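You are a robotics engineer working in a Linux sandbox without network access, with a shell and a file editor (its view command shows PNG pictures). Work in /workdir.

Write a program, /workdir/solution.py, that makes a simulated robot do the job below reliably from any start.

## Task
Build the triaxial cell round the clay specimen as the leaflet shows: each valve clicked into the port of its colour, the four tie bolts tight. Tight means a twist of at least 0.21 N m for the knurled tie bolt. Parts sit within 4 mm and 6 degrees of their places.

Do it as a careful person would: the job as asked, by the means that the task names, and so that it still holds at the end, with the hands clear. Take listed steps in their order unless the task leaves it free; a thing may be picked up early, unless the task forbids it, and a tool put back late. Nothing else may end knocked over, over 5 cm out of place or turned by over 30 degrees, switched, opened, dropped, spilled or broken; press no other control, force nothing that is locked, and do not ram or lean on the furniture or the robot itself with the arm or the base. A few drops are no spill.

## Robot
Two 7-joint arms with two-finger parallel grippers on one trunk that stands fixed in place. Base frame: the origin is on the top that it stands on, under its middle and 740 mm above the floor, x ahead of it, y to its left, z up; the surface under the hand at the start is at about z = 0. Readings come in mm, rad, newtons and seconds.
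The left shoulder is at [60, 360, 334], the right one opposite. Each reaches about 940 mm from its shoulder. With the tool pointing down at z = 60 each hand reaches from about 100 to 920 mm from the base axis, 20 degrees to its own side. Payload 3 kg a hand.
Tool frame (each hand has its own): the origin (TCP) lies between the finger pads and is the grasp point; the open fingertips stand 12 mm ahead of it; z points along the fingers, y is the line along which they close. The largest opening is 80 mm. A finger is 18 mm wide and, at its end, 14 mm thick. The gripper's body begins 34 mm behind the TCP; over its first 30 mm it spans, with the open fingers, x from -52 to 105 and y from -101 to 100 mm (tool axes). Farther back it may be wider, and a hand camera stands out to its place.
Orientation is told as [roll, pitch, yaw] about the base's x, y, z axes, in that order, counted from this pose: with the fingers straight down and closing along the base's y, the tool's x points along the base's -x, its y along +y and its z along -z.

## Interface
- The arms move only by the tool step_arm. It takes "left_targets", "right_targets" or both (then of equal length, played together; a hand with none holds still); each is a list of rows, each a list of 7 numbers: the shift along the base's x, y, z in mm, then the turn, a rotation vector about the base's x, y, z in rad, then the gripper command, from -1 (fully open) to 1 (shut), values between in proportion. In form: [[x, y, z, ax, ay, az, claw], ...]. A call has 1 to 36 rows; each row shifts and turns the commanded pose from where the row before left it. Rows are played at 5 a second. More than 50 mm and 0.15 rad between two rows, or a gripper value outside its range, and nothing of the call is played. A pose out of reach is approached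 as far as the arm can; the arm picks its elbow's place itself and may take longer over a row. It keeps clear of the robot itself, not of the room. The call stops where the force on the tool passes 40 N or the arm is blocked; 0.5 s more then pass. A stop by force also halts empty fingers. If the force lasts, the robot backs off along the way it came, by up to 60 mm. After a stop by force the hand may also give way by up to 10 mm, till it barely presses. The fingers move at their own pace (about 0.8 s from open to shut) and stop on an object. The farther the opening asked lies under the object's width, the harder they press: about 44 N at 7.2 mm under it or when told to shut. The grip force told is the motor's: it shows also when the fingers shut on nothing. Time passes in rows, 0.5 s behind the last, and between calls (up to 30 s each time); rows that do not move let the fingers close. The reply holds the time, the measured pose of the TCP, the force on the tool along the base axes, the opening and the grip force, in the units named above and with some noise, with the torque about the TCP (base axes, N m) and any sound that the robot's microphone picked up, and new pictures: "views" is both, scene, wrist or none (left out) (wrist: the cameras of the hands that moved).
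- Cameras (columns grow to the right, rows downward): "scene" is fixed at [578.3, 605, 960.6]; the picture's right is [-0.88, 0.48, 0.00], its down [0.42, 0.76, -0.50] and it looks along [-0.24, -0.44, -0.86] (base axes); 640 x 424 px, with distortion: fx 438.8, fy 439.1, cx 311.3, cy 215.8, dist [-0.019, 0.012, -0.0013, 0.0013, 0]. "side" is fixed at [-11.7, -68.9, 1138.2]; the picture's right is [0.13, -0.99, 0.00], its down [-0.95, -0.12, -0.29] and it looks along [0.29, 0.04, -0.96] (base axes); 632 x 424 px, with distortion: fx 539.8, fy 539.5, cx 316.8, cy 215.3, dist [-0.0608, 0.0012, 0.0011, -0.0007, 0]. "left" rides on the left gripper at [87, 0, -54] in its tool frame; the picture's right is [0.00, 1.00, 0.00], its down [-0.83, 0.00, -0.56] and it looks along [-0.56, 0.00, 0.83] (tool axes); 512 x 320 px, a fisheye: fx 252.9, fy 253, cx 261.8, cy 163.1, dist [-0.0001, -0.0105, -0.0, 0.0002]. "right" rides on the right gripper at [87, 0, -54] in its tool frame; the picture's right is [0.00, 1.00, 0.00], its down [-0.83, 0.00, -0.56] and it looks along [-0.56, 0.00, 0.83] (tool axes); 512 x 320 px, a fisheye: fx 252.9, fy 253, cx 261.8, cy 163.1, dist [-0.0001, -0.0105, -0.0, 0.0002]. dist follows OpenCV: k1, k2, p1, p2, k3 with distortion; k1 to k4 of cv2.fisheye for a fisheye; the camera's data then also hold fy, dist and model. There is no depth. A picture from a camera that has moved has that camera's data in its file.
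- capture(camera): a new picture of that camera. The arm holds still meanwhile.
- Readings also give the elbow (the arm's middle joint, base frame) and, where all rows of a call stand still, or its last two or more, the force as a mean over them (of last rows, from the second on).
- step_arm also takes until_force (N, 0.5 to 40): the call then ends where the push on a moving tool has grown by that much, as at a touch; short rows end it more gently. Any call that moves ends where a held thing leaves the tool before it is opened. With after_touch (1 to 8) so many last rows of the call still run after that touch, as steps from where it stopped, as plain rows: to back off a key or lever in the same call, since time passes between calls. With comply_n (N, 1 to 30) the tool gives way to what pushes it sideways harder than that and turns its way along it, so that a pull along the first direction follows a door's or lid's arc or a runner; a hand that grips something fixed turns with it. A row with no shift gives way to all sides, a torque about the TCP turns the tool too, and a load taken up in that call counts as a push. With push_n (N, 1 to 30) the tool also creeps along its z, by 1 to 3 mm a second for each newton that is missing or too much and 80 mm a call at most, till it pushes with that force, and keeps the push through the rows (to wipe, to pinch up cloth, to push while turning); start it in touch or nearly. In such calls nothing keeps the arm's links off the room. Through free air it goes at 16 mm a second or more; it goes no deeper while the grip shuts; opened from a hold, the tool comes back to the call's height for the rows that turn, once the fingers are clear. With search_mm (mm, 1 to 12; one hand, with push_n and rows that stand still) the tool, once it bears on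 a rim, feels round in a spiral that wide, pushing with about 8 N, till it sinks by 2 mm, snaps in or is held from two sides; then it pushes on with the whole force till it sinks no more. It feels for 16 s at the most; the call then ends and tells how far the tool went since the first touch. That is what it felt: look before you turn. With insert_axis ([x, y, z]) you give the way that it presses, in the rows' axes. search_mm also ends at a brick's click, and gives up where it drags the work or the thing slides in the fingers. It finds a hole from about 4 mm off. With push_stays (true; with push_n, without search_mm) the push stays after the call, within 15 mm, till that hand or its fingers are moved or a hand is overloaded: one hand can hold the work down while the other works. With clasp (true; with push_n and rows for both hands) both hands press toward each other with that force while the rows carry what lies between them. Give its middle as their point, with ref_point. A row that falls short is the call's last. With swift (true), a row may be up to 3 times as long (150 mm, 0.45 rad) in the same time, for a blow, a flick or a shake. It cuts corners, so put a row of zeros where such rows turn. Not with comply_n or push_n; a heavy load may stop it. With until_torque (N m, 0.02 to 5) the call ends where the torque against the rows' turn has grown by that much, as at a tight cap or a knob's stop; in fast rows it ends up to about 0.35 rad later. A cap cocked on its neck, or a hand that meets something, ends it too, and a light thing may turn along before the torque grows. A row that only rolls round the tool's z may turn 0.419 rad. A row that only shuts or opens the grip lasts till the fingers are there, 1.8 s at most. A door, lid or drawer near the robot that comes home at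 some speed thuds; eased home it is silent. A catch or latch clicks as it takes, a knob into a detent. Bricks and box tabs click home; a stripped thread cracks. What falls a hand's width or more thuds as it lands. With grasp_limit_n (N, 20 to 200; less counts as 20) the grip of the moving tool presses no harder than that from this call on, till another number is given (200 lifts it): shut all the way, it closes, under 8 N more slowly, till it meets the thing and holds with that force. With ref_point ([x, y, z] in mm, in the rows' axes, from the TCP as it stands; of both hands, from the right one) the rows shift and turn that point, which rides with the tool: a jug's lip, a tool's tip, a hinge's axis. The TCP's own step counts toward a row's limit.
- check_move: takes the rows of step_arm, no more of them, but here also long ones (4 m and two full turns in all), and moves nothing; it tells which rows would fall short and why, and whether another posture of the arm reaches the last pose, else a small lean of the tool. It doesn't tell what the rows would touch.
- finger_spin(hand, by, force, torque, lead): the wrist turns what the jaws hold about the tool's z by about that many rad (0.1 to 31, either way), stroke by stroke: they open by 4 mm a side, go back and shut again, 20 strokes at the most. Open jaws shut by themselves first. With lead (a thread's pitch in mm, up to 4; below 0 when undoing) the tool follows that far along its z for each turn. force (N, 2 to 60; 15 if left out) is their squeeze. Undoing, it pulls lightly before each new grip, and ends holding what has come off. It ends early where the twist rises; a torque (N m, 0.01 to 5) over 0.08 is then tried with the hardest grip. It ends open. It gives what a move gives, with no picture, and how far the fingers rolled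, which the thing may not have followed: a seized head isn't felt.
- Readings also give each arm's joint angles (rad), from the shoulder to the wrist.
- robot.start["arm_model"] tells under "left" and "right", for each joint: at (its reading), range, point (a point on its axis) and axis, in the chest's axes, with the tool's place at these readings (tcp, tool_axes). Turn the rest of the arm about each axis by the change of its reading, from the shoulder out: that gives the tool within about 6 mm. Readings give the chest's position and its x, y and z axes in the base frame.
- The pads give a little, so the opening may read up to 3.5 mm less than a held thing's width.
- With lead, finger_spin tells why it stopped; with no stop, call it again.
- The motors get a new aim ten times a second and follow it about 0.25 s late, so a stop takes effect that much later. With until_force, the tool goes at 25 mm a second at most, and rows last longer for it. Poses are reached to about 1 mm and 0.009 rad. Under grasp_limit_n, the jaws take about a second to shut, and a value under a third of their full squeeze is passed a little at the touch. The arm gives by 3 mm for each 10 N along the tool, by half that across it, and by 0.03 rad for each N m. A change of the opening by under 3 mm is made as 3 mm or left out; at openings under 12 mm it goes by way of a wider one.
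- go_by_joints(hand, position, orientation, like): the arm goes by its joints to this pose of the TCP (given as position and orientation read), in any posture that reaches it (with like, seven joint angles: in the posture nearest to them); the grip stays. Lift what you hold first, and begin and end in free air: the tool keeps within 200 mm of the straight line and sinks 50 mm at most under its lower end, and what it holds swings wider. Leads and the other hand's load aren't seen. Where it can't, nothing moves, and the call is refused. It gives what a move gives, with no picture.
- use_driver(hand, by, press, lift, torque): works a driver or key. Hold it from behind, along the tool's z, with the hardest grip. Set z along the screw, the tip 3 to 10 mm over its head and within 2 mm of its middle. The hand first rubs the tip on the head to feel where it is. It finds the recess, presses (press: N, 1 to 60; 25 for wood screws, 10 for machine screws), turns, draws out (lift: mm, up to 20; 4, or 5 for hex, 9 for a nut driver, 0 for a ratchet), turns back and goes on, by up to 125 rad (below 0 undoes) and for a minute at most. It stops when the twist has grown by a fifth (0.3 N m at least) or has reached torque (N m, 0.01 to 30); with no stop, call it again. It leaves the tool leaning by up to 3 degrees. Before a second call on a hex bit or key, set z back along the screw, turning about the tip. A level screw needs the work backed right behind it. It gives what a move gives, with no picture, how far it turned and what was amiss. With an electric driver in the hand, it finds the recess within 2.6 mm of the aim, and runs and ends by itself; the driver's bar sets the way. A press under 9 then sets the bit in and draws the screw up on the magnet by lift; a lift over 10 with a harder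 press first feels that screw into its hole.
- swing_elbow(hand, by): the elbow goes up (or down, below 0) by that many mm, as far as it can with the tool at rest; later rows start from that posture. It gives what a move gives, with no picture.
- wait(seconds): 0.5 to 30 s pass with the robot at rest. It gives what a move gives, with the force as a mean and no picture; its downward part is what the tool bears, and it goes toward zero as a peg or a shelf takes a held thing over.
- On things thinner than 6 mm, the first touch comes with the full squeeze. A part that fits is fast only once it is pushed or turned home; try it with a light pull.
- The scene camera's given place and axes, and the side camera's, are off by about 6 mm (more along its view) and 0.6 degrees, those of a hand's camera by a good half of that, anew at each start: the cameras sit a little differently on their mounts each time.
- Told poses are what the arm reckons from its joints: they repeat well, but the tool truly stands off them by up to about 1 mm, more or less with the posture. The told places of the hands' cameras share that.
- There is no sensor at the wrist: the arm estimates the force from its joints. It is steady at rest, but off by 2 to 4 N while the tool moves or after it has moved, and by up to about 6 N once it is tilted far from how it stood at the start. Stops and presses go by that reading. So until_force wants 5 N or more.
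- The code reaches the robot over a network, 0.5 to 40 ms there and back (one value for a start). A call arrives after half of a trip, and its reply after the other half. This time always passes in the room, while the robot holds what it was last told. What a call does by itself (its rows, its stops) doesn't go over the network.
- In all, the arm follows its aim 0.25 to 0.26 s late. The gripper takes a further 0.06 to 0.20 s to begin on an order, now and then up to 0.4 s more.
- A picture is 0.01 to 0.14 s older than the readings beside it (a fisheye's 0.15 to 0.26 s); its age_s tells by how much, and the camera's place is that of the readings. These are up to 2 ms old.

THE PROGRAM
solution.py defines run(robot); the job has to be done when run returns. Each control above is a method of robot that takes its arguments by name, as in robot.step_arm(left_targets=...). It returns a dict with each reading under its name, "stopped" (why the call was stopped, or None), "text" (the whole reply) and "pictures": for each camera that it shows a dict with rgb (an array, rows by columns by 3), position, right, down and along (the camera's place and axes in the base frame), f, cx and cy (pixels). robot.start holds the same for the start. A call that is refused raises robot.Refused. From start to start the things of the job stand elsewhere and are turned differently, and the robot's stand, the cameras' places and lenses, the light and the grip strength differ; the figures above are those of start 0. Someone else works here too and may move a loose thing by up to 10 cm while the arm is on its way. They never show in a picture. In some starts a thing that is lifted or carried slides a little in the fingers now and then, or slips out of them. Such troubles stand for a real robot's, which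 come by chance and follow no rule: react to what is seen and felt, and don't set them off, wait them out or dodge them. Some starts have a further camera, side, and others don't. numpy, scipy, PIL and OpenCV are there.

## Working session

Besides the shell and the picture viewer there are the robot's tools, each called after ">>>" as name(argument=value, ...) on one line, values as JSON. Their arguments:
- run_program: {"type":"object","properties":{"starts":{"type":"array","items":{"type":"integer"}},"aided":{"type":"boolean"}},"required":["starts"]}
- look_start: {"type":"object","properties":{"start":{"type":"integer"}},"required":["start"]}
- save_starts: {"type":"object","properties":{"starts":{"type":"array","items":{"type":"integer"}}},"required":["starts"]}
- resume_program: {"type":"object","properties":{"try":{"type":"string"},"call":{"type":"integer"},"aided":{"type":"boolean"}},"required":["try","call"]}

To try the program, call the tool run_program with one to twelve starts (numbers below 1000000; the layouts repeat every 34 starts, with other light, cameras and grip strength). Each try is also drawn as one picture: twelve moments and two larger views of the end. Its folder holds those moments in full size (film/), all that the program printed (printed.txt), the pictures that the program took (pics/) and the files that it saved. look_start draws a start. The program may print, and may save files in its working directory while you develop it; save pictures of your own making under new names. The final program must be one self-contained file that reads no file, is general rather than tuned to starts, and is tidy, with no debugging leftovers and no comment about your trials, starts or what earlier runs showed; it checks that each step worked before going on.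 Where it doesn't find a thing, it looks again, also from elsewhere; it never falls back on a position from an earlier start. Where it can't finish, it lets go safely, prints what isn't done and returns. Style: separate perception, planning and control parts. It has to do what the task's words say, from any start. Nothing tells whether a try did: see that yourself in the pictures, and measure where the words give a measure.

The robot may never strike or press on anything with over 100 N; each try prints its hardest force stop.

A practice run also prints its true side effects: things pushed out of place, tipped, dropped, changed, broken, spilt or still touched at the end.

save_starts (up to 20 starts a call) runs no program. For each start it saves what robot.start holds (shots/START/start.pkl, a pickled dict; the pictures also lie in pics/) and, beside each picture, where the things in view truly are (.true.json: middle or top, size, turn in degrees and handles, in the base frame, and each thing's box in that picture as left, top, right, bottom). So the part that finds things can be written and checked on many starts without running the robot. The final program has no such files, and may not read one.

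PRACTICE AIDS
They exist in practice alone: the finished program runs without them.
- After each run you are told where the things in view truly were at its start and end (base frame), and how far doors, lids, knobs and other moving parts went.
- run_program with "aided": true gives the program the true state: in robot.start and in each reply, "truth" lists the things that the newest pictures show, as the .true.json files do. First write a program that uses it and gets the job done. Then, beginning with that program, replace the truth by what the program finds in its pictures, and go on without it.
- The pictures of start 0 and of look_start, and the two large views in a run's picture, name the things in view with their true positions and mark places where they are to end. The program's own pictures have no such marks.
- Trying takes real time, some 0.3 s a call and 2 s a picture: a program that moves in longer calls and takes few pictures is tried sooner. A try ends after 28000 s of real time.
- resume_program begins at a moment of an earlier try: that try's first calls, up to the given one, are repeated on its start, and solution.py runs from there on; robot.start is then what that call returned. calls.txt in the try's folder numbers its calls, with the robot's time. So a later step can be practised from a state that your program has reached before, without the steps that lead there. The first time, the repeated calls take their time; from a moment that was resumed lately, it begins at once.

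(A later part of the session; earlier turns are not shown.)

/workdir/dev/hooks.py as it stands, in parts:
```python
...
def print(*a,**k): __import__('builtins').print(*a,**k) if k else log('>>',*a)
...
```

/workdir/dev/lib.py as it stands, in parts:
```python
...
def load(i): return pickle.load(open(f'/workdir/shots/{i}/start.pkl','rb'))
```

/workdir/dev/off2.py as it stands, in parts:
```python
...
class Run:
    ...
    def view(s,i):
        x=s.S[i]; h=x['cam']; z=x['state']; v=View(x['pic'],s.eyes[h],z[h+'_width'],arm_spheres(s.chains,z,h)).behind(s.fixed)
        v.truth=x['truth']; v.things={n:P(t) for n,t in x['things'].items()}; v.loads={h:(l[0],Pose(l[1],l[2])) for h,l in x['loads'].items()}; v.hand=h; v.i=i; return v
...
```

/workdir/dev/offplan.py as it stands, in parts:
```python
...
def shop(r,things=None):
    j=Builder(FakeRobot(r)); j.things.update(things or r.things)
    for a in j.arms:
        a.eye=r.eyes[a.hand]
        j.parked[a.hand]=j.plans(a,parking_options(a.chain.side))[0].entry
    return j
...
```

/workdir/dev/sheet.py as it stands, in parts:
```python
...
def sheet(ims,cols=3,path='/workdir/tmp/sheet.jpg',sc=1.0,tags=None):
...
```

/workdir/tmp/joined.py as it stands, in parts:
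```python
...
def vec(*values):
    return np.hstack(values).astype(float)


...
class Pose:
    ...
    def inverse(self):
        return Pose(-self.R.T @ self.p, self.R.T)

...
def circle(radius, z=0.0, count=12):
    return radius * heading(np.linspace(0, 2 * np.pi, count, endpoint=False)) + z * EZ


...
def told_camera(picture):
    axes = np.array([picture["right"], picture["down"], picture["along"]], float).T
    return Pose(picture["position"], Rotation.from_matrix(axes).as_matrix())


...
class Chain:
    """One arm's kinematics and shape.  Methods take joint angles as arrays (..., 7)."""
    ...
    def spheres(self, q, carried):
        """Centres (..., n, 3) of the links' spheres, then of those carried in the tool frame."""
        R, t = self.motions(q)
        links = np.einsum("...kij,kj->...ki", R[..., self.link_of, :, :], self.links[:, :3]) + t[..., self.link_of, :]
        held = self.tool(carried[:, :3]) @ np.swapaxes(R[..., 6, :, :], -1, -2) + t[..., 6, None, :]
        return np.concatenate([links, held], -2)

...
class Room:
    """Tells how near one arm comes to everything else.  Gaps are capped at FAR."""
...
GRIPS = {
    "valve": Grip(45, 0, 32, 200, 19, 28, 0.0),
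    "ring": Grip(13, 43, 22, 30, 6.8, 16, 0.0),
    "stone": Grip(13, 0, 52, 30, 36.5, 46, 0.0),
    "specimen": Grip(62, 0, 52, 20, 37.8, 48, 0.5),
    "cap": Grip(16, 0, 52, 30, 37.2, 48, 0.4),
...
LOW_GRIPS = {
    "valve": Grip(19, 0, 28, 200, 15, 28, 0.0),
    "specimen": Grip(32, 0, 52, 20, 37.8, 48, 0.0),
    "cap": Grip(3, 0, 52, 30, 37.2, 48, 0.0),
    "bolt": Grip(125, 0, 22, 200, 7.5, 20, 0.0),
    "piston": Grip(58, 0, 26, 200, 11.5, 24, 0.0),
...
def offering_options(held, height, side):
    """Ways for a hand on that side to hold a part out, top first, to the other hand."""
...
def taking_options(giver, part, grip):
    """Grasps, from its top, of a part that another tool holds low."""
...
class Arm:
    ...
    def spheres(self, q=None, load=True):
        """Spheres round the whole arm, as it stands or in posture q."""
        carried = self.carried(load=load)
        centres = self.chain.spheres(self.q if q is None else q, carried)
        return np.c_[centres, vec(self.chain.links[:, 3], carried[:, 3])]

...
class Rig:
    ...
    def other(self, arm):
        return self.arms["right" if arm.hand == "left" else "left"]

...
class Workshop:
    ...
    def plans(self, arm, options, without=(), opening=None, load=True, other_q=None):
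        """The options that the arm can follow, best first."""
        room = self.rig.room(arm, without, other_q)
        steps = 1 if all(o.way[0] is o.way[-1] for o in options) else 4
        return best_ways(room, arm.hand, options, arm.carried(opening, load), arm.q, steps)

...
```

```bash
cd /workdir && cat runs/021_start28/log.txt | cut -c1-330; echo; echo ======; cat runs/021_start46/log.txt | cut -c1-330
```

```text
[ 109.9]    calibrate right q0.98 [251.59  93.47   0.  ] 4.65 [-0.8   0.23 11.35] [-0.27  0.11  0.1 ]
[ 163.2]    calibrate left q0.97 [251.36  93.51   0.  ] 4.30 [-1.4   3.74 -2.18] [-0.25 -0.03 -0.06]
[ 163.2] == fit_valve valve red
[ 163.2]    best_for_either right cost 2.5 own 0.0
[ 163.2]    best_for_either right cost 2.5 own 0.0
[ 206.1]    measure locate valve red #28 q0.84 n142 moved [-0.1  0.1  0. ] err [0.  1.  0.3] tilt 85.0/85
[ 209.1]     step_arm {'until_force': 9} R p=[150.1, -185.3, 14.3] F=[0.3, -1.0, 1.1] Tz=-0.06 w=28.0 g=0.1 
[ 212.1]     step_arm {'grasp_limit_n': 200} R p=[150.2, -186.7, 14.2] F=[-0.6, -0.5, 0.1] Tz=-0.09 w=14.8 g=37.9 
[ 213.5] == hand_over
[ 214.5]    held valve red #29 q0.89 n58 moved [-0.9  -0.1  -0.13  0.    0.33 -0.02] err [0.3 0.3 0.5] tilt 85.3/85 before err [0.1 1.2 0.5] tilt 85.0/85
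[ 214.5] == set_aside
[ 220.8]     step_arm {'until_force': 6.0} R p=[150.0, -160.7, 14.2] F=[0.1, -1.7, 1.7] Tz=0.02 w=14.6 g=37.9 
[ 220.8]    lower short -0.6
[ 224.1]    measure locate valve red #30 q0.81 n142 moved [-0.6  0.2  0. ] err [-0.6  0.3  0.3] tilt 85.0/85
[ 224.1] >> trouble: the hands have no room to pass the valve red
[ 224.1] == recover
[ 226.2] == fit_valve valve red
[ 226.2]    best_for_either right cost 1.2 own 0.0
[ 226.2]    best_for_either right cost 1.2 own 0.0
[ 229.4]    measure locate valve red #31 q0.78 n142 moved [-0.1 -0.2  0. ] err [-0.6  0.2  0.3] tilt 85.0/85
[ 232.3]     step_arm {'until_force': 9} R p=[149.8, -160.2, 14.2] F=[0.6, -0.6, 1.4] Tz=0.02 w=27.6 g=0.1 
[ 233.2]     step_arm {'grasp_limit_n': 200} R p=[149.7, -160.2, 14.2] F=[0.4, -0.6, 1.7] Tz=0.01 w=14.6 g=37.7 
[ 234.7] == hand_over
[ 235.7]    held valve red #32 q0.88 n52 moved [-0.69 -0.06  0.15  0.    0.1  -0.01] err [-0.1  0.2  0. ] tilt 84.7/85 before err [-0.3  0.8  0.2] tilt 84.6/85
[ 235.7] == set_aside
[ 241.2]     step_arm {'until_force': 6.0} R p=[150.4, -135.0, 14.6] F=[1.4, -1.4, -0.2] Tz=-0.03 w=14.6 g=36.8 
[ 241.2]    lower short -0.2
[ 244.5]    measure locate valve red #33 q0.81 n142 moved [-0.7  0.4  0. ] err [0.1 0.3 0.3] tilt 85.0/85
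[ 244.5] >> trouble: the hands have no room to pass the valve red
[ 244.5] == recover
[ 246.6] == fit_valve valve red
[ 246.6]    best_for_either right cost 1.0 own 0.0
[ 246.6]    best_for_either right cost 1.0 own 0.0
[ 249.8]    measure locate valve red #34 q0.81 n142 moved [-0.3  0.   0. ] err [-0.2  0.4  0.3] tilt 85.0/85
[ 252.8]     step_arm {'until_force': 9} R p=[150.5, -135.8, 13.8] F=[0.4, -2.2, 1.3] Tz=-0.01 w=27.6 g=0.2 
[ 253.9]     step_arm {'grasp_limit_n': 200} R p=[150.4, -135.8, 13.7] F=[0.3, -2.2, 1.4] Tz=-0.01 w=14.6 g=38.2 
[ 255.3] == hand_over
[ 256.3]    held valve red #35 q0.89 n51 moved [-0.69  0.01 -0.2  -0.   -0.01 -0.  ] err [ 0.4  0.3 -0.1] tilt 85.0/85 before err [ 0.1  0.9 -0.3] tilt 85.0/85
[ 256.3] == set_aside
[ 263.2]     step_arm {'until_force': 6.0} R p=[168.8, -117.4, 14.2] F=[0.8, -1.0, 1.6] Tz=-0.01 w=14.6 g=38.0 
[ 263.2]    lower short 0.1
[ 266.5]    measure locate valve red #36 q0.84 n142 moved [-0.7  0.   0. ] err [0.2 0.4 0.3] tilt 85.0/85
[ 266.5] >> trouble: the hands have no room to pass the valve red
[ 266.5] == recover
[ 268.6] == fit_valve valve red
[ 268.6]    best_for_either left cost 0.7 own 0.0
[ 268.6]    best_for_either left cost 0.7 own 0.0
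[ 284.9]    measure locate valve red #37 q0.75 n126 moved [-0.1 -0.1  0. ] err [0.3 0.3 0.3] tilt 85.0/85
[ 287.8]     step_arm {'until_force': 9} L p=[168.1, -117.8, 14.3] F=[-0.9, -0.1, -1.7] Tz=0.04 w=28.8 g=0.1 
[ 288.8]     step_arm {'grasp_limit_n': 200} L p=[168.0, -117.8, 14.3] F=[-1.1, -0.3, -1.7] Tz=0.05 w=14.8 g=37.8 
[ 290.1] == hand_over
[ 291.1]    held valve red #38 q0.87 n57 moved [-0.82  0.08 -0.29 -0.    0.81 -0.03] err [ 0.1 -0.3  0.4] tilt 85.8/86 before err [-0.4  0.4  0.5] tilt 85.0/86
[ 291.1] == set_aside
[ 297.1]     step_arm {'until_force': 6.0} L p=[167.1, -92.9, 14.9] F=[-1.0, -0.7, -2.7] Tz=-0.04 w=14.8 g=38.2 
[ 297.1]    lower short -0.0
[ 300.4]    measure locate valve red #39 q0.83 n125 moved [0.  0.7 0. ] err [0.5 0.1 0.3] tilt 85.0/85
[ 300.4] >> trouble: the hands have no room to pass the valve red
[ 300.4] == recover
[ 302.5] == fit_valve valve red
[ 302.5]    best_for_either left cost 0.2 own 0.0
[ 302.5]    best_for_either left cost 0.2 own 0.0
[ 305.0]    measure locate valve red #40 q0.84 n125 moved [-0.3 -0.1  0. ] err [0.3 0.1 0.3] tilt 85.0/85
[ 308.0]     step_arm {'until_force': 9} L p=[167.5, -94.1, 14.2] F=[-2.5, -1.2, -0.1] Tz=-0.02 w=27.8 g=0.1 
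[ 310.5]     step_arm {'grasp_limit_n': 200} L p=[167.6, -93.1, 14.3] F=[-0.4, -1.2, -2.1] Tz=-0.05 w=14.6 g=38.4 
[ 311.8] == hand_over
[ 312.8]    held valve red #41 q0.89 n55 moved [-0.23  0.18 -0.27 -0.01  0.4   0.02] err [0.9 0.5 0.3] tilt 85.3/85 before err [0.6 0.6 0.2] tilt 84.9/85
[ 312.8] == set_aside
[ 320.3]     step_arm {'until_force': 6.0} L p=[167.8, -118.1, 15.0] F=[-1.2, -1.7, 0.2] Tz=0.11 w=14.6 g=38.3 
[ 320.3]    lower short 0.3
[ 323.5]    measure locate valve red #42 q0.76 n125 moved [-1.3 -0.8  0. ] err [0.3 0.1 0.3] tilt 85.0/84
[ 323.5] >> trouble: the hands have no room to pass the valve red
[ 323.5] Traceback (most recent call last):
  File "solution.py", line 2099, in run
    try: _run(robot)
         ~~~~^^^^^^^
  File "solution.py", line 2059, in run
    job.persist(job.fit_valve, name)
    ~~~~~~~~~~~^^^^^^^^^^^^^^^^^^^^^
  File "solution.py", line 2052, in persist
    raise Trouble("too many troubles")
<run_path>.Trouble: too many troubles

[ 323.5] real 289 cpu 72

======
[ 114.5]    calibrate right q0.96 [392.95  25.95   0.  ] -91.46 [-0.02 -1.96  3.59] [-0.15  0.33  0.2 ]
[ 165.7]    calibrate left q0.97 [392.44  26.36   0.  ] -91.19 [-3.11  0.99  5.58] [-0.08 -0.04  0.04]
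[ 165.7] == fit_valve valve red
[ 165.7]    best_for_either None
[ 165.7]    best_for_either left cost 2.4 own 1.8
[ 200.1]    measure locate valve red #28 q0.73 n119 moved [-0.8  0.2  0. ] err [0.3 0.6 0.3] tilt 85.0/85
[ 202.9]     step_arm {'until_force': 9} L p=[245.2, 18.9, 14.0] F=[0.5, -1.2, -0.6] Tz=0.24 w=29.7 g=0.1 
[ 204.2]     step_arm {'grasp_limit_n': 30} L p=[244.7, 18.7, 14.7] F=[1.5, 0.0, -0.2] Tz=0.08 w=18.7 g=29.4 
[ 205.5]     step_arm {} L p=[245.6, 19.1, 73.7] F=[0.6, -0.8, -1.0] Tz=-0.14 w=10.8 g=0.1 @ 4 (left hand): the held thing left the tool; the commanded pose is now the measured one
[ 205.5] >> trouble: the left hand did not arrive: stopped in row 4 (left hand): the held thing left the tool; the commanded pose is now the measured one
[ 205.5] == recover
[ 209.1] == seek valve red
[ 225.9]    find valve red [273.24 -14.66   7.21] err [0.2 0.4 0.3] tilt 85.0/84
[ 225.9] == fit_valve valve red
[ 225.9]    best_for_either left cost 2.2 own 1.0
[ 225.9]    best_for_either left cost 2.2 own 1.0
[ 233.5]    measure locate valve red #32 q0.82 n123 moved [-1.4 -1.3  0. ] err [-0.8  0.   0.3] tilt 85.0/84
[ 239.2]     step_arm {'until_force': 9} L p=[253.4, -8.9, 14.4] F=[0.1, -0.7, -0.2] Tz=0.15 w=27.9 g=0.1 
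[ 242.4]     step_arm {'grasp_limit_n': 200} L p=[254.7, -9.1, 14.6] F=[1.3, 0.5, -0.2] Tz=-0.04 w=14.5 g=38.4 
[ 243.7] == hand_over
[ 244.7]    held valve red #33 q0.94 n59 moved [ 0.31 -0.13  0.13  0.   -0.41 -0.01] err [-0.6  0.6 -0.1] tilt 84.5/85 before err [-0.9  0.5 -0.1] tilt 84.9/85
[ 244.7] == set_aside
[ 255.5]     step_arm {'until_force': 6.0} L p=[223.9, 65.2, 14.6] F=[1.4, -0.2, -0.8] Tz=0.22 w=14.7 g=38.5 @ 7 (left hand): touch
[ 255.5]    lower short -0.3
[ 258.8]    measure locate valve red #34 q0.34 n134 moved [ 0.6 -0.8  0. ] err [ 0.  -3.5  0.3] tilt 85.0/84
[ 258.8]    find valve red [237.97  70.64   7.21] err [-5.3  3.8  0.3] tilt 85.0/84
[ 258.8] >> trouble: the hands have no room to pass the valve red
[ 258.8] == recover
[ 261.0] == fit_valve valve red
[ 261.0]    best_for_either right cost 0.8 own 0.0
[ 261.0]    best_for_either right cost 0.8 own 0.0
[ 278.2]    measure locate valve red #35 q0.41 n134 moved [-1.3 -0.5  0. ] err [-6.6  3.3  0.3] tilt 85.0/84
[ 278.2]    find valve red [238.5   69.92   7.21] err [-4.8  3.   0.3] tilt 85.0/84
[ 281.2]     step_arm {'until_force': 9} R p=[220.2, 71.9, 13.4] F=[0.1, 1.0, 1.7] Tz=-0.09 w=27.9 g=0.2 
[ 282.9]     step_arm {'grasp_limit_n': 200} R p=[219.9, 71.3, 14.4] F=[-0.4, 0.4, 1.0] Tz=-0.08 w=14.5 g=38.6 
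[ 284.9] == hand_over
[ 285.9]    held valve red #36 q0.87 n53 moved [ 2.08 -0.12 -1.43  0.    1.83 -0.01] err [-0.2 -0.2  0.3] tilt 86.9/87 before err [-2.2 -0.1 -0.4] tilt 85.0/87
[ 285.9] == set_aside
[ 291.8]     step_arm {'until_force': 6.0} R p=[219.2, 98.1, 14.8] F=[-0.7, 0.3, 0.2] Tz=-0.23 w=14.5 g=38.3 
[ 291.8]    lower short 0.2
[ 295.0]    measure locate valve red #37 q0.85 n136 moved [1.2 2.  0. ] err [-0.2  0.1  0.3] tilt 85.0/84
[ 295.0] >> trouble: the hands have no room to pass the valve red
[ 295.0] == recover
[ 297.1] == fit_valve valve red
[ 297.1]    best_for_either right cost 0.2 own 0.0
[ 297.1]    best_for_either right cost 0.2 own 0.0
[ 300.4]    measure locate valve red #38 q0.85 n134 moved [-0.1  0.1  0. ] err [-0.3  0.2  0.3] tilt 85.0/84
[ 305.3]     step_arm {'until_force': 9} R p=[222.0, 100.7, 13.9] F=[0.6, 0.4, -0.3] Tz=-0.04 w=27.5 g=0.1 
[ 306.4]     step_arm {'grasp_limit_n': 200} R p=[221.6, 99.9, 13.7] F=[0.2, 0.9, 0.7] Tz=0.01 w=14.7 g=38.1 
[ 307.7] == hand_over
[ 308.7]    held valve red #39 q0.81 n52 moved [ 0.11 -0.08 -0.24  0.    0.23  0.01] err [-0.1 -0.   0.4] tilt 85.2/85 before err [-0.2 -0.1  0.2] tilt 85.0/85
[ 308.7] == set_aside
[ 314.0]     step_arm {'until_force': 6.0} R p=[221.4, 75.4, 15.6] F=[-1.8, 0.6, -0.6] Tz=-0.01 w=14.7 g=37.9 
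[ 314.0]    lower short 1.4
[ 317.4]    measure locate valve red #40 q0.84 n137 moved [0.7 0.7 0. ] err [0.  0.4 0.3] tilt 85.0/84
[ 317.4] >> trouble: the hands have no room to pass the valve red
[ 317.4] == recover
[ 319.5] == fit_valve valve red
[ 319.5]    best_for_either right cost 0.2 own 0.0
[ 319.5]    best_for_either right cost 0.2 own 0.0
[ 322.8]    measure locate valve red #41 q0.83 n134 moved [0.  0.5 0. ] err [0.  0.6 0.3] tilt 85.0/84
[ 326.4]     step_arm {'until_force': 9} R p=[222.5, 76.8, 14.3] F=[-0.5, 1.5, 0.9] Tz=-0.2 w=27.7 g=0.1 
[ 327.3]     step_arm {'grasp_limit_n': 200} R p=[222.5, 76.8, 14.3] F=[-0.3, 1.7, 1.0] Tz=-0.21 w=14.5 g=38.5 
[ 328.7] == hand_over
[ 329.7]    held valve red #42 q0.86 n48 moved [-0.11 -0.25 -0.14  0.01 -0.24 -0.01] err [0.3 0.2 0.4] tilt 84.8/84 before err [ 0.3 -0.1  0.2] tilt 85.0/84
[ 329.7] == set_aside
[ 335.0]     step_arm {'until_force': 6.0} R p=[222.8, 51.9, 14.9] F=[0.4, 0.0, 0.5] Tz=-0.04 w=14.5 g=37.8 
[ 335.0]    lower short 0.4
[ 338.2]    measure locate valve red #43 q0.22 n134 moved [-1.   0.2  0. ] err [-0.9 11.8  0.3] tilt 85.0/84
[ 338.2]    find valve red [234.78  45.92   7.21] err [-6.5  2.5  0.3] tilt 85.0/84
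[ 338.2] >> trouble: the hands have no room to pass the valve red
[ 338.2] Traceback (most recent call last):
  File "solution.py", line 2099, in run
    try: _run(robot)
         ~~~~^^^^^^^
  File "solution.py", line 2059, in run
    job.persist(job.fit_valve, name)
    ~~~~~~~~~~~^^^^^^^^^^^^^^^^^^^^^
  File "solution.py", line 2052, in persist
    raise Trouble("too many troubles")
<run_path>.Trouble: too many troubles

[ 338.2] real 293 cpu 75
```

```bash
cd /workdir/dev && cat offplan.py off2.py lib.py edit.py | head -150; cat ../runs/020_start28/log.txt | cut -c1-400 | tail -30; grep -h -i "refus" ../runs/01[89]*/log.txt | cut -c1-500 | head
```

```text
from off2 import *
class FakeRobot:
    class Refused(Exception): pass
    def __init__(s,r):
        s.start=dict(r.st); s.start['pictures']={h:next(x['pic'] for x in r.S if x['cam']==h) for h in r.chains}
def shop(r,things=None):
    j=Builder(FakeRobot(r)); j.things.update(things or r.things)
    for a in j.arms:
        a.eye=r.eyes[a.hand]
        j.parked[a.hand]=j.plans(a,parking_options(a.chain.side))[0].entry
    return j
def blockers(j,arm,tool,opening,without=()):
    car=arm.carried(opening,False); c=tool(car[:,:3]); out={}
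    S={n:solids_of({n:p}) for n,p in j.things.items() if n not in without}; S['mast']=MAST; S['feet']=robot_solids(j.arms[0].chain)+robot_solids(j.arms[1].chain)
    for n,ss in S.items():
        g=np.min([s.distance(c)-car[:,3] for s in ss],0); k=g.argmin()
        if g[k]<8: out[n]=(round(g[k],1),car[k,:3].round().tolist())
    return out
def topview(j,size=1.0):
    im=np.full((int(760*size),int(1400*size),3),230,np.uint8)
    f=lambda P:(np.c_[700-P[:,1],700-P[:,0]]*size).astype(np.int32)
    S=[(n,s) for n,p in j.things.items() for s in solids_of({n:p})]+[('',s) for s in MAST[:2]+robot_solids(j.arms[0].chain)+robot_solids(j.arms[1].chain)]
    for n,s in S:
        P=np.vstack([s.pose(c*s.half+circle(s.rounding,0,16)) for c in itertools.product((1,-1),repeat=3)])
        col={'valve red':(0,0,255),'valve blue':(255,0,0),'valve green':(0,160,0),'valve yellow':(0,190,220)}.get(n,(60,60,60))
        if n=='leaflet': P=j.things[n](grid((0,180),(-212,212),0))
        cv2.polylines(im,[cv2.convexHull(f(P))],True,col,1,cv2.LINE_AA)
    return im
if __name__=='__main__':
    import sys
    r=Run(sys.argv[1]); j=shop(r,r.view(28).things)
    for n in VALVES:
        o=grasps(n,j.things[n]); p=j.best_for_either(o,[n],28); print(n,p and (p.hand,round(p.cost,1)),blockers(j,j.arms[0],o[0].way[0],28,[n]))
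    cv2.imwrite('/workdir/tmp/sheet.jpg',topview(j,0.8))
from off import *
def P(t): return Pose(*t)
class Run:
    def __init__(s,pat):
        s.d=d=sorted(glob.glob('/workdir/runs/'+pat))[-1]
        s.S=pickle.load(open(d+'/shots.pkl','rb')); s.st=pickle.load(open(d+'/start.pkl','rb')); e=pickle.load(open(d+'/end.pkl','rb'))
        s.things={n:P(t) for n,t in e['things'].items()}
        s.chains={h:Chain(s.st,h) for h in('left','right')}; s.eyes={h:Eye() for h in s.chains}
        for x in s.S: s.eyes[x['cam']].note(s.tool(x),x['pic'])
        for h,y in s.eyes.items(): y.correction=P(e['eyes'][h][:2]); y.white=e['eyes'][h][2]; y.calibrated=True
        s.fixed=MAST+robot_solids(s.chains['left'])+robot_solids(s.chains['right'])
    def tool(s,x,h=None):
        z=x['state']; h=h or x['cam']; return Pose(z[h+'_position'],Rotation.from_euler('xyz',z[h+'_orientation']).as_matrix()@TOOL_DOWN)
    def view(s,i):
        x=s.S[i]; h=x['cam']; z=x['state']; v=View(x['pic'],s.eyes[h],z[h+'_width'],arm_spheres(s.chains,z,h)).behind(s.fixed)
        v.truth=x['truth']; v.things={n:P(t) for n,t in x['things'].items()}; v.loads={h:(l[0],Pose(l[1],l[2])) for h,l in x['loads'].items()}; v.hand=h; v.i=i; return v
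    def truth(s,idx):
        T={}
        for i in idx:
            for t in s.S[i]['truth'] or []: T[(t['name'],tuple(t['centre']))]=t
        return list(T.values())
import glob,os,pickle
_src=''.join(open(f).read() for f in sorted(glob.glob('/workdir/src/*.py')))
open('/workdir/tmp/joined.py','w').write(_src)
exec(compile(_src,'/workdir/tmp/joined.py','exec'),globals())
np.set_printoptions(precision=2,suppress=True,linewidth=170)
def load(i): return pickle.load(open(f'/workdir/shots/{i}/start.pkl','rb'))
def sub(f,a,b,n=1):
    f='/workdir/'+f; s=open(f).read(); assert s.count(a)>=1,(f,a); assert n==0 or s.count(a)==n,(f,a,s.count(a)); open(f,'w').write(s.replace(a,b))
[ 260.8] [ 0.7   0.61  0.63  2.07 -1.11  0.8  -0.97] [-0.48 -0.48 -0.51  2.24 -0.23  1.33  0.12] [ 237.2 -191.4   80.6] [[ 0.93  0.04  0.36]
 [ 0.04 -1.    0.01]
 [ 0.36  0.   -0.93]] [ 259.4 -740.   430.5] [208.1, 170.9, 555.0] [-33.1, -357.1, 647.1]
[ 260.8] 103 30 [ 179.84 -194.09  229.47   47.  ] [  92.99 -296.    333.8    60.  ] 2 62.74960612977114
[ 260.8] 24 30 [ 185.26 -193.89  215.48   52.  ] [  92.99 -296.    333.8    60.  ] 2 69.49482639280274
[ 260.8] 102 30 [ 186.71 -193.84  211.75   47.  ] [  92.99 -296.    333.8    60.  ] 2 77.70649745201507
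[ 260.8] 104 30 [ 194.86 -263.58  197.83   25.  ] [  92.99 -296.    333.8    60.  ] 2 87.96747696469015
[ 260.8] 101 30 [ 193.57 -193.58  194.04   47.  ] [  92.99 -296.    333.8    60.  ] 2 93.34982311140206
[ 260.8] 105 30 [ 193.92 -239.6   197.81   25.  ] [  92.99 -296.    333.8    60.  ] 2 93.50261359741592
[ 260.8] 96.40226931913442 [ 214.97 -286.89  115.19    9.  ]
[ 260.8] 80.78279509226047 [ 194.86 -263.58  197.83   25.  ]
[ 260.8] 143.16609449175786 [ 179.9  -202.19  116.75   14.  ]
[ 260.8] 125.08041600477065 [ 173.76 -202.42  132.6    14.  ]
[ 260.8] 124.85966814113948 [ 210.51 -275.01  158.68   23.  ]
[ 260.8] (-10, 0, 0) left hand would fall short: row 1, 2, 3, 4, 5 (row 1: the arm would meet the other arm; short by 10.0 mm and 0.0 rad; no clear posture reaches the last pose from here; it does with the tool turned by [-0.157, -0.192, -0.07] rad about the base axes)
[ 260.8] (0, -10, 0) left hand would fall short: row 1, 2, 3, 4, 5 (row 1: the arm would meet the other arm; short by 10.0 mm and 0.0 rad; no clear posture reaches the last pose from here; it does with the tool turned by [-0.244, -0.017, -0.087] rad about the base axes)
[ 260.8] (10, 0, 0) every row is in reach
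[ 260.8] (0, 10, 0) every row is in reach
[ 260.8] (0, 0, -10) every row is in reach
[ 260.8] (0, 0, 10) left hand would fall short: row 1, 2, 3, 4, 5 (row 1: the arm would meet the other arm; short by 10.0 mm and 0.0 rad; no clear posture reaches the last pose from here; it does with the tool turned by [-0.157, -0.192, -0.07] rad about the base axes)
[ 260.8] ['stopped', 'text', 'left hand would fall short', 'pictures']
[ 256.9]    refused go_by_joints was refused: it found no way there; nothing moved
[ 257.9]    refused go_by_joints was refused: it found no way there; nothing moved
[ 258.8]    refused go_by_joints was refused: it found no way there; nothing moved
    raise Trouble(f"{control} was refused: {refusal}") from None
<run_path>.Trouble: go_by_joints was refused: it found no way there; nothing moved
```

```bash
cd /workdir/dev && cat > t_ho.py <<'EOF'
from offplan import *
import time,sys
r=Run('021_start28'); v=r.view(29); j=shop(r,v.things); j.rig.reply=r.S[29]['state']
g=j.rig.arms['right']; t=j.rig.other(g); g.load,g.held=v.loads['right']; g.grip=LOW_GRIPS['valve']
held=g.held; grip=GRIPS['valve']; name=g.load
print(held.p,held.axis,held.inverse().p)
for apart in (0,30,50,72):
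    Room.LINKS_APART=apart
    t0=time.time()
    offers=j.plans(g,offering_options(held,grip.height,g.chain.side))
    print(apart,'offers',len(offers),[round(o.cost,1) for o in offers])
    for offer in offers[:4]:
        tool=offer.option.way[0]
        takes=j.plans(t,taking_options(tool,tool*held,grip),[name],grip.opening,other_q=offer.inner)
        print('  ',tool.p,tool.axis,[round(p.cost,1) for p in takes])
    print(time.time()-t0)
EOF
python3 t_ho.py
```

```text
[19.64  0.    7.13] [-1.   -0.   -0.09] [-5.25  0.01 20.22]
0 offers 12 [np.float64(1.5), np.float64(1.8), np.float64(2.0), np.float64(2.0), np.float64(2.1), np.float64(2.1), np.float64(2.1), np.float64(2.2), np.float64(2.4), np.float64(2.8), np.float64(3.0), np.float64(3.7)]
   [330.   -23.89 291.59] [ 0.    0.44 -0.9 ] [np.float64(4.6), np.float64(10.5)]
   [330.   -20.34 284.91] [ 0.    0.68 -0.73] [np.float64(3.9), np.float64(9.8)]
   [339.75 -17.85 284.91] [-0.33  0.6  -0.73] [np.float64(4.3), np.float64(11.1)]
   [341.45 -20.96 291.59] [-0.21  0.38 -0.9 ] [np.float64(5.1), np.float64(11.0)]
0.8259899616241455
30 offers 12 [np.float64(1.5), np.float64(1.8), np.float64(2.0), np.float64(2.0), np.float64(2.1), np.float64(2.1), np.float64(2.1), np.float64(2.2), np.float64(2.4), np.float64(2.8), np.float64(3.0), np.float64(3.7)]
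   [330.   -23.89 291.59] [ 0.    0.44 -0.9 ] []
   [330.   -20.34 284.91] [ 0.    0.68 -0.73] []
   [339.75 -17.85 284.91] [-0.33  0.6  -0.73] []
   [341.45 -20.96 291.59] [-0.21  0.38 -0.9 ] []
0.43674802780151367
50 offers 12 [np.float64(1.5), np.float64(1.8), np.float64(2.0), np.float64(2.0), np.float64(2.1), np.float64(2.1), np.float64(2.1), np.float64(2.2), np.float64(2.4), np.float64(2.8), np.float64(3.0), np.float64(3.7)]
   [330.   -23.89 291.59] [ 0.    0.44 -0.9 ] []
   [330.   -20.34 284.91] [ 0.    0.68 -0.73] []
   [339.75 -17.85 284.91] [-0.33  0.6  -0.73] []
   [341.45 -20.96 291.59] [-0.21  0.38 -0.9 ] []
0.42627692222595215
72 offers 12 [np.float64(1.5), np.float64(1.8), np.float64(2.0), np.float64(2.0), np.float64(2.1), np.float64(2.1), np.float64(2.1), np.float64(2.2), np.float64(2.4), np.float64(2.8), np.float64(3.0), np.float64(3.7)]
   [330.   -23.89 291.59] [ 0.    0.44 -0.9 ] []
   [330.   -20.34 284.91] [ 0.    0.68 -0.73] []
   [339.75 -17.85 284.91] [-0.33  0.6  -0.73] []
   [341.45 -20.96 291.59] [-0.21  0.38 -0.9 ] []
0.4192636013031006
```

```bash
cd /workdir/dev && cat >> t_ho.py <<'EOF'
Room.LINKS_APART=0
offer=j.plans(g,offering_options(held,grip.height,g.chain.side))[0]
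tool=offer.option.way[0]
p=j.plans(t,taking_options(tool,tool*held,grip),[name],grip.opening,other_q=offer.inner)[0]
A=g.spheres(offer.inner,False); B=t.spheres(p.inner,False)
D=cdist(A[:,:3],B[:,:3])-A[:,3,None]-B[:,3]
print(offer.inner,p.inner, tool.R, p.option.way[0].R)
big=(A[:,3,None]>40)&(B[:,3]>40)
for k in np.argsort(np.where(big,D,1e9),axis=None)[:5]:
    a,b=np.unravel_index(k,D.shape); print(a,b,A[a],B[b],D[a,b])
print(len(g.chain.links),g.chain.link_of)
EOF
python3 t_ho.py | tail -16
```

```text
   [330.   -23.89 291.59] [ 0.    0.44 -0.9 ] []
   [330.   -20.34 284.91] [ 0.    0.68 -0.73] []
   [339.75 -17.85 284.91] [-0.33  0.6  -0.73] []
   [341.45 -20.96 291.59] [-0.21  0.38 -0.9 ] []
0.4398527145385742
[ 1.04 -0.44 -0.2   2.74  0.42  0.53 -1.06] [-0.05 -0.59  0.79  2.76  1.8   1.02 -2.08] [[-0.   -1.    0.  ]
 [-0.9   0.    0.44]
 [-0.44 -0.   -0.9 ]] [[ 0.    1.   -0.  ]
 [ 0.52 -0.   -0.85]
 [-0.85 -0.   -0.52]]
27 26 [330.05 -58.85 363.55  52.  ] [329.99  68.31 341.61  52.  ] 25.042769469948553
26 26 [330.05 -73.07 392.77  52.  ] [329.99  68.31 341.61  52.  ] 46.35572788232534
27 25 [330.05 -58.85 363.55  52.  ] [329.98  96.07 358.51  52.  ] 51.0006000023771
102 26 [330.01 -77.28 401.29  47.  ] [329.99  68.31 341.61  52.  ] 58.3506942896864
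27 29 [330.05 -58.85 363.55  52.  ] [310.76 102.66 375.08  50.  ] 61.06636160247692
31 [0 0 0 2 2 2 2 2 3 3 3 3 3 3 3 3 4 4 4 4 4 4 4 4 4 5 5 5 5 5 5]
```

```bash
cd /workdir/dev && cat > t_pts.py <<'EOF'
from off2 import *
for pat in ('021_start28','021_start46','019_start28'):
    r=Run(pat)
    for h,c in r.chains.items():
        print(pat,h,c.tool.inverse()(c.points[4:]).round(0).tolist())
        print(c.tool.inverse()(c.links[25:,:3]).round(0).tolist(), c.link_of[25:])
EOF
python3 t_pts.py
```

```text
021_start28 left [[76.0, 44.0, -207.0], [76.0, 44.0, -207.0], [0.0, 0.0, -100.0]]
[[0.0, 0.0, -112.0], [0.0, 0.0, -80.0], [57.0, 33.0, -180.0], [38.0, 22.0, -153.0], [19.0, 11.0, -127.0]] [5 5 5 5 5]
021_start28 right [[88.0, 1.0, -207.0], [88.0, 1.0, -207.0], [-0.0, -0.0, -100.0]]
[[-0.0, -0.0, -145.0], [-0.0, -0.0, -113.0], [-0.0, -0.0, -80.0], [66.0, 1.0, -180.0], [44.0, 0.0, -153.0], [22.0, 0.0, -127.0]] [5 5 5 5 5 5]
021_start46 left [[78.0, 40.0, -207.0], [78.0, 40.0, -207.0], [-0.0, -0.0, -100.0]]
[[-0.0, -0.0, -112.0], [-0.0, -0.0, -80.0], [59.0, 30.0, -180.0], [39.0, 20.0, -154.0], [20.0, 10.0, -127.0]] [5 5 5 5 5]
021_start46 right [[87.0, -9.0, -207.0], [87.0, -9.0, -207.0], [-0.0, 0.0, -100.0]]
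[[-0.0, 0.0, -113.0], [-0.0, 0.0, -80.0], [66.0, -7.0, -180.0], [44.0, -5.0, -153.0], [22.0, -2.0, -127.0]] [5 5 5 5 5]
019_start28 left [[76.0, 44.0, -207.0], [76.0, 44.0, -207.0], [0.0, 0.0, -100.0]]
[[0.0, 0.0, -112.0], [0.0, 0.0, -80.0], [57.0, 33.0, -180.0], [38.0, 22.0, -153.0], [19.0, 11.0, -127.0]] [5 5 5 5 5]
019_start28 right [[88.0, 1.0, -207.0], [88.0, 1.0, -207.0], [-0.0, -0.0, -100.0]]
[[-0.0, -0.0, -145.0], [-0.0, -0.0, -113.0], [-0.0, -0.0, -80.0], [66.0, 1.0, -180.0], [44.0, 0.0, -153.0], [22.0, 0.0, -127.0]] [5 5 5 5 5 5]
```

```bash
cd /workdir/dev && cat off.py | head -60; ls; ls ../shots | head -50 | tr '\n' ' '
```

```text
from lib import *
import glob
from sheet import sheet
def arm_spheres(chains,state,own):
    out=[]
    for h,c in chains.items():
        q=np.array(state[h+'_joint angles']); car=c.hand if h!=own else np.zeros((0,4))
        s=np.c_[c.spheres(q,car),vec(c.links[:,3],car[:,3])]
        if h==own: s=s[c.link_of<4]
        out.append(s);
    return np.vstack(out)
def views_of(d,start=None,sel=None):
    S=pickle.load(open(d+'/shots.pkl','rb')); st=pickle.load(open(d+'/start.pkl','rb')) if start is None else load(start)
    chains={h:Chain(st,h) for h in('left','right')}; eyes={h:Eye() for h in chains}; V=[]; T={}
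    S=[s for s in S if s['cam'] in chains]
    for s in S:
        h=s['cam']; z=s['state']; eyes[h].note(Pose(z[h+'_position'],Rotation.from_euler('xyz',z[h+'_orientation']).as_matrix()@TOOL_DOWN),s['pic'])
    for s in S:
        h=s['cam']; z=s['state']; v=View(s['pic'],eyes[h],z[h+'_width'],arm_spheres(chains,z,h)).behind(MAST+robot_solids(chains['left'])+robot_solids(chains['right'])); v.tag=s['tag']; v.truth=s.get('truth'); v.hand=h; V.append(v)
        for t in s.get('truth') or []: T[(t['name'],tuple(t['centre']))]=t
    for h,e in eyes.items():
        c=[v.table_colour() for v in V if v.hand==h]
        if c: e.white=np.median(c,0)
    return V,list(T.values())
SURV=sorted(glob.glob('/workdir/runs/016*'))
def ortho(V,z,step=2,f=lambda v:v.rgb.astype(np.float32)):
    X,Y=np.meshgrid(np.arange(760,-80,-step),np.arange(740,-740,-step),indexing='ij'); P=np.stack([X,Y,np.full(X.shape,z)],-1).astype(float)
    acc=0;W=0
    for v in V:
        px=v.pixels(P); d=P-v.camera.p; w=v.sees(P,px)*(-d[...,2]/norm(d))**8
        acc=acc+v.sample(f(v),px)*w[...,None]; W=W+w
    return acc/(W[...,None]+1e-9)

def draw(v,name,pose,others=(),sc=3,half=70,m=None):
    m=match_edges(v.behind(others),name,pose,1.5); px=v.pixels(pose(m.points)); off=misfit(m,pose)
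    if not len(px): return np.zeros((420,420,3),np.uint8)
    u0=(px.min(0)+px.max(0))/2; half=max(np.ptp(px,axis=0).max()/2+8,20); sc=210/half
    M=np.array([[sc,0,sc*(half-u0[0])],[0,sc,sc*(half-u0[1])]])
    im=cv2.warpAffine(np.ascontiguousarray(v.rgb[:,:,::-1]),M,(420,420),flags=cv2.INTER_CUBIC)
    for u,s,o in zip(px,m.strength,off):
        q=M@[*u,1]; cv2.circle(im,(int(q[0]*16),int(q[1]*16)),18,(0,255,0) if s>0.5 and abs(o)<1 else (255,0,255),-1,cv2.LINE_AA,4)
    return im
NAMES={'cell base':'base','porous stone':'stone','clay specimen':'specimen','specimen top cap':'cap','seal ring':'ring','clear chamber':'chamber','top plate':'plate','loading piston':'piston','piston anvil':'anvil','knurled tie bolt':'bolt','valve stand':'valve stand',**{f'{c} valve':f'valve {c}' for c in COLOURS}}
def centre_of(n,pose): return pose([0,-24,0]) if n=='base' else pose([0,0,23.5]) if n.startswith('valve') and n!='valve stand' else pose.p
def err(n,pose,T):
    c=[centre_of(n,pose)[:2]-t['centre'][:2] for t in T if NAMES.get(t['name'])==(n if n in NAMES.values() else kind_of(n))]
    return min(c,key=norm) if c else vec(np.nan,np.nan)
__pycache__
arm.py
distr.py
edit.py
exp.py
exp2.py
fitrim.py
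geo.py
hooks.py
kin0.py
leaf.py
lib.py
meas1.py
meas2.py
meas3.py
meas4.py
meas5.py
mont.py
off.py
off2.py
offplan.py
sheet.py
t_anv.py
t_cal.py
t_close.py
t_col.py
t_ho.py
t_kin.py
t_l2.py
t_leaf.py
t_legs.py
t_mount.py
t_pinch.py
t_pts.py
t_search.py
t_seek.py
t_stock.py
t_v.py
truth.py
0 1 10 11 12 13 14 15 16 17 18 19 2 20 21 22 23 24 25 26 27 28 29 3 30 31 32 33 4 5 6 7 8 9 
```

```bash
cd /workdir/dev && cat > t_arm.py <<'EOF'
from lib import *
import sys
ims=[]
for i in (0,28):
    st=load(i)
    for cam in ('scene','side'):
        if cam not in st['pictures']: continue
        p=st['pictures'][cam]; C=told_camera(p); sc=1.6
        im=cv2.resize(np.ascontiguousarray(p['rgb'][:,:,::-1]),None,fx=sc,fy=sc)
        for h in('left','right'):
            c=Chain(st,h); q=np.array(st[h+'_joint angles']); S=np.c_[c.spheres(q,c.hand),vec(c.links[:,3],c.hand[:,3])]
            print(h,c.tool.inverse()(c.points[4:]).round(0).tolist())
            for k,(*x,r) in enumerate(S):
                if r<40: continue
                l=C.inverse()(x); u=l[:2]/l[2]*p['f']+[p['cx'],p['cy']]
                cv2.circle(im,tuple((u*sc).astype(int)),int(r/l[2]*p['f']*sc),(0,255,0) if k>=len(c.links) else (0,0,255) if c.link_of[k]==5 else (255,0,0),1,cv2.LINE_AA)
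        ims.append(cv2.resize(im,(1000,670)))
cv2.imwrite('../tmp/sheet.jpg',np.hstack(ims[:2]))
EOF
python3 t_arm.py
```

```text
left [[81.0, 35.0, -207.0], [81.0, 35.0, -207.0], [-0.0, 0.0, -100.0]]
right [[87.0, 12.0, -207.0], [87.0, 12.0, -207.0], [-0.0, -0.0, -100.0]]
left [[81.0, 35.0, -207.0], [81.0, 35.0, -207.0], [-0.0, 0.0, -100.0]]
right [[87.0, 12.0, -207.0], [87.0, 12.0, -207.0], [-0.0, -0.0, -100.0]]
left [[76.0, 44.0, -207.0], [76.0, 44.0, -207.0], [0.0, 0.0, -100.0]]
right [[88.0, 1.0, -207.0], [88.0, 1.0, -207.0], [-0.0, -0.0, -100.0]]
left [[76.0, 44.0, -207.0], [76.0, 44.0, -207.0], [0.0, 0.0, -100.0]]
right [[88.0, 1.0, -207.0], [88.0, 1.0, -207.0], [-0.0, -0.0, -100.0]]
```

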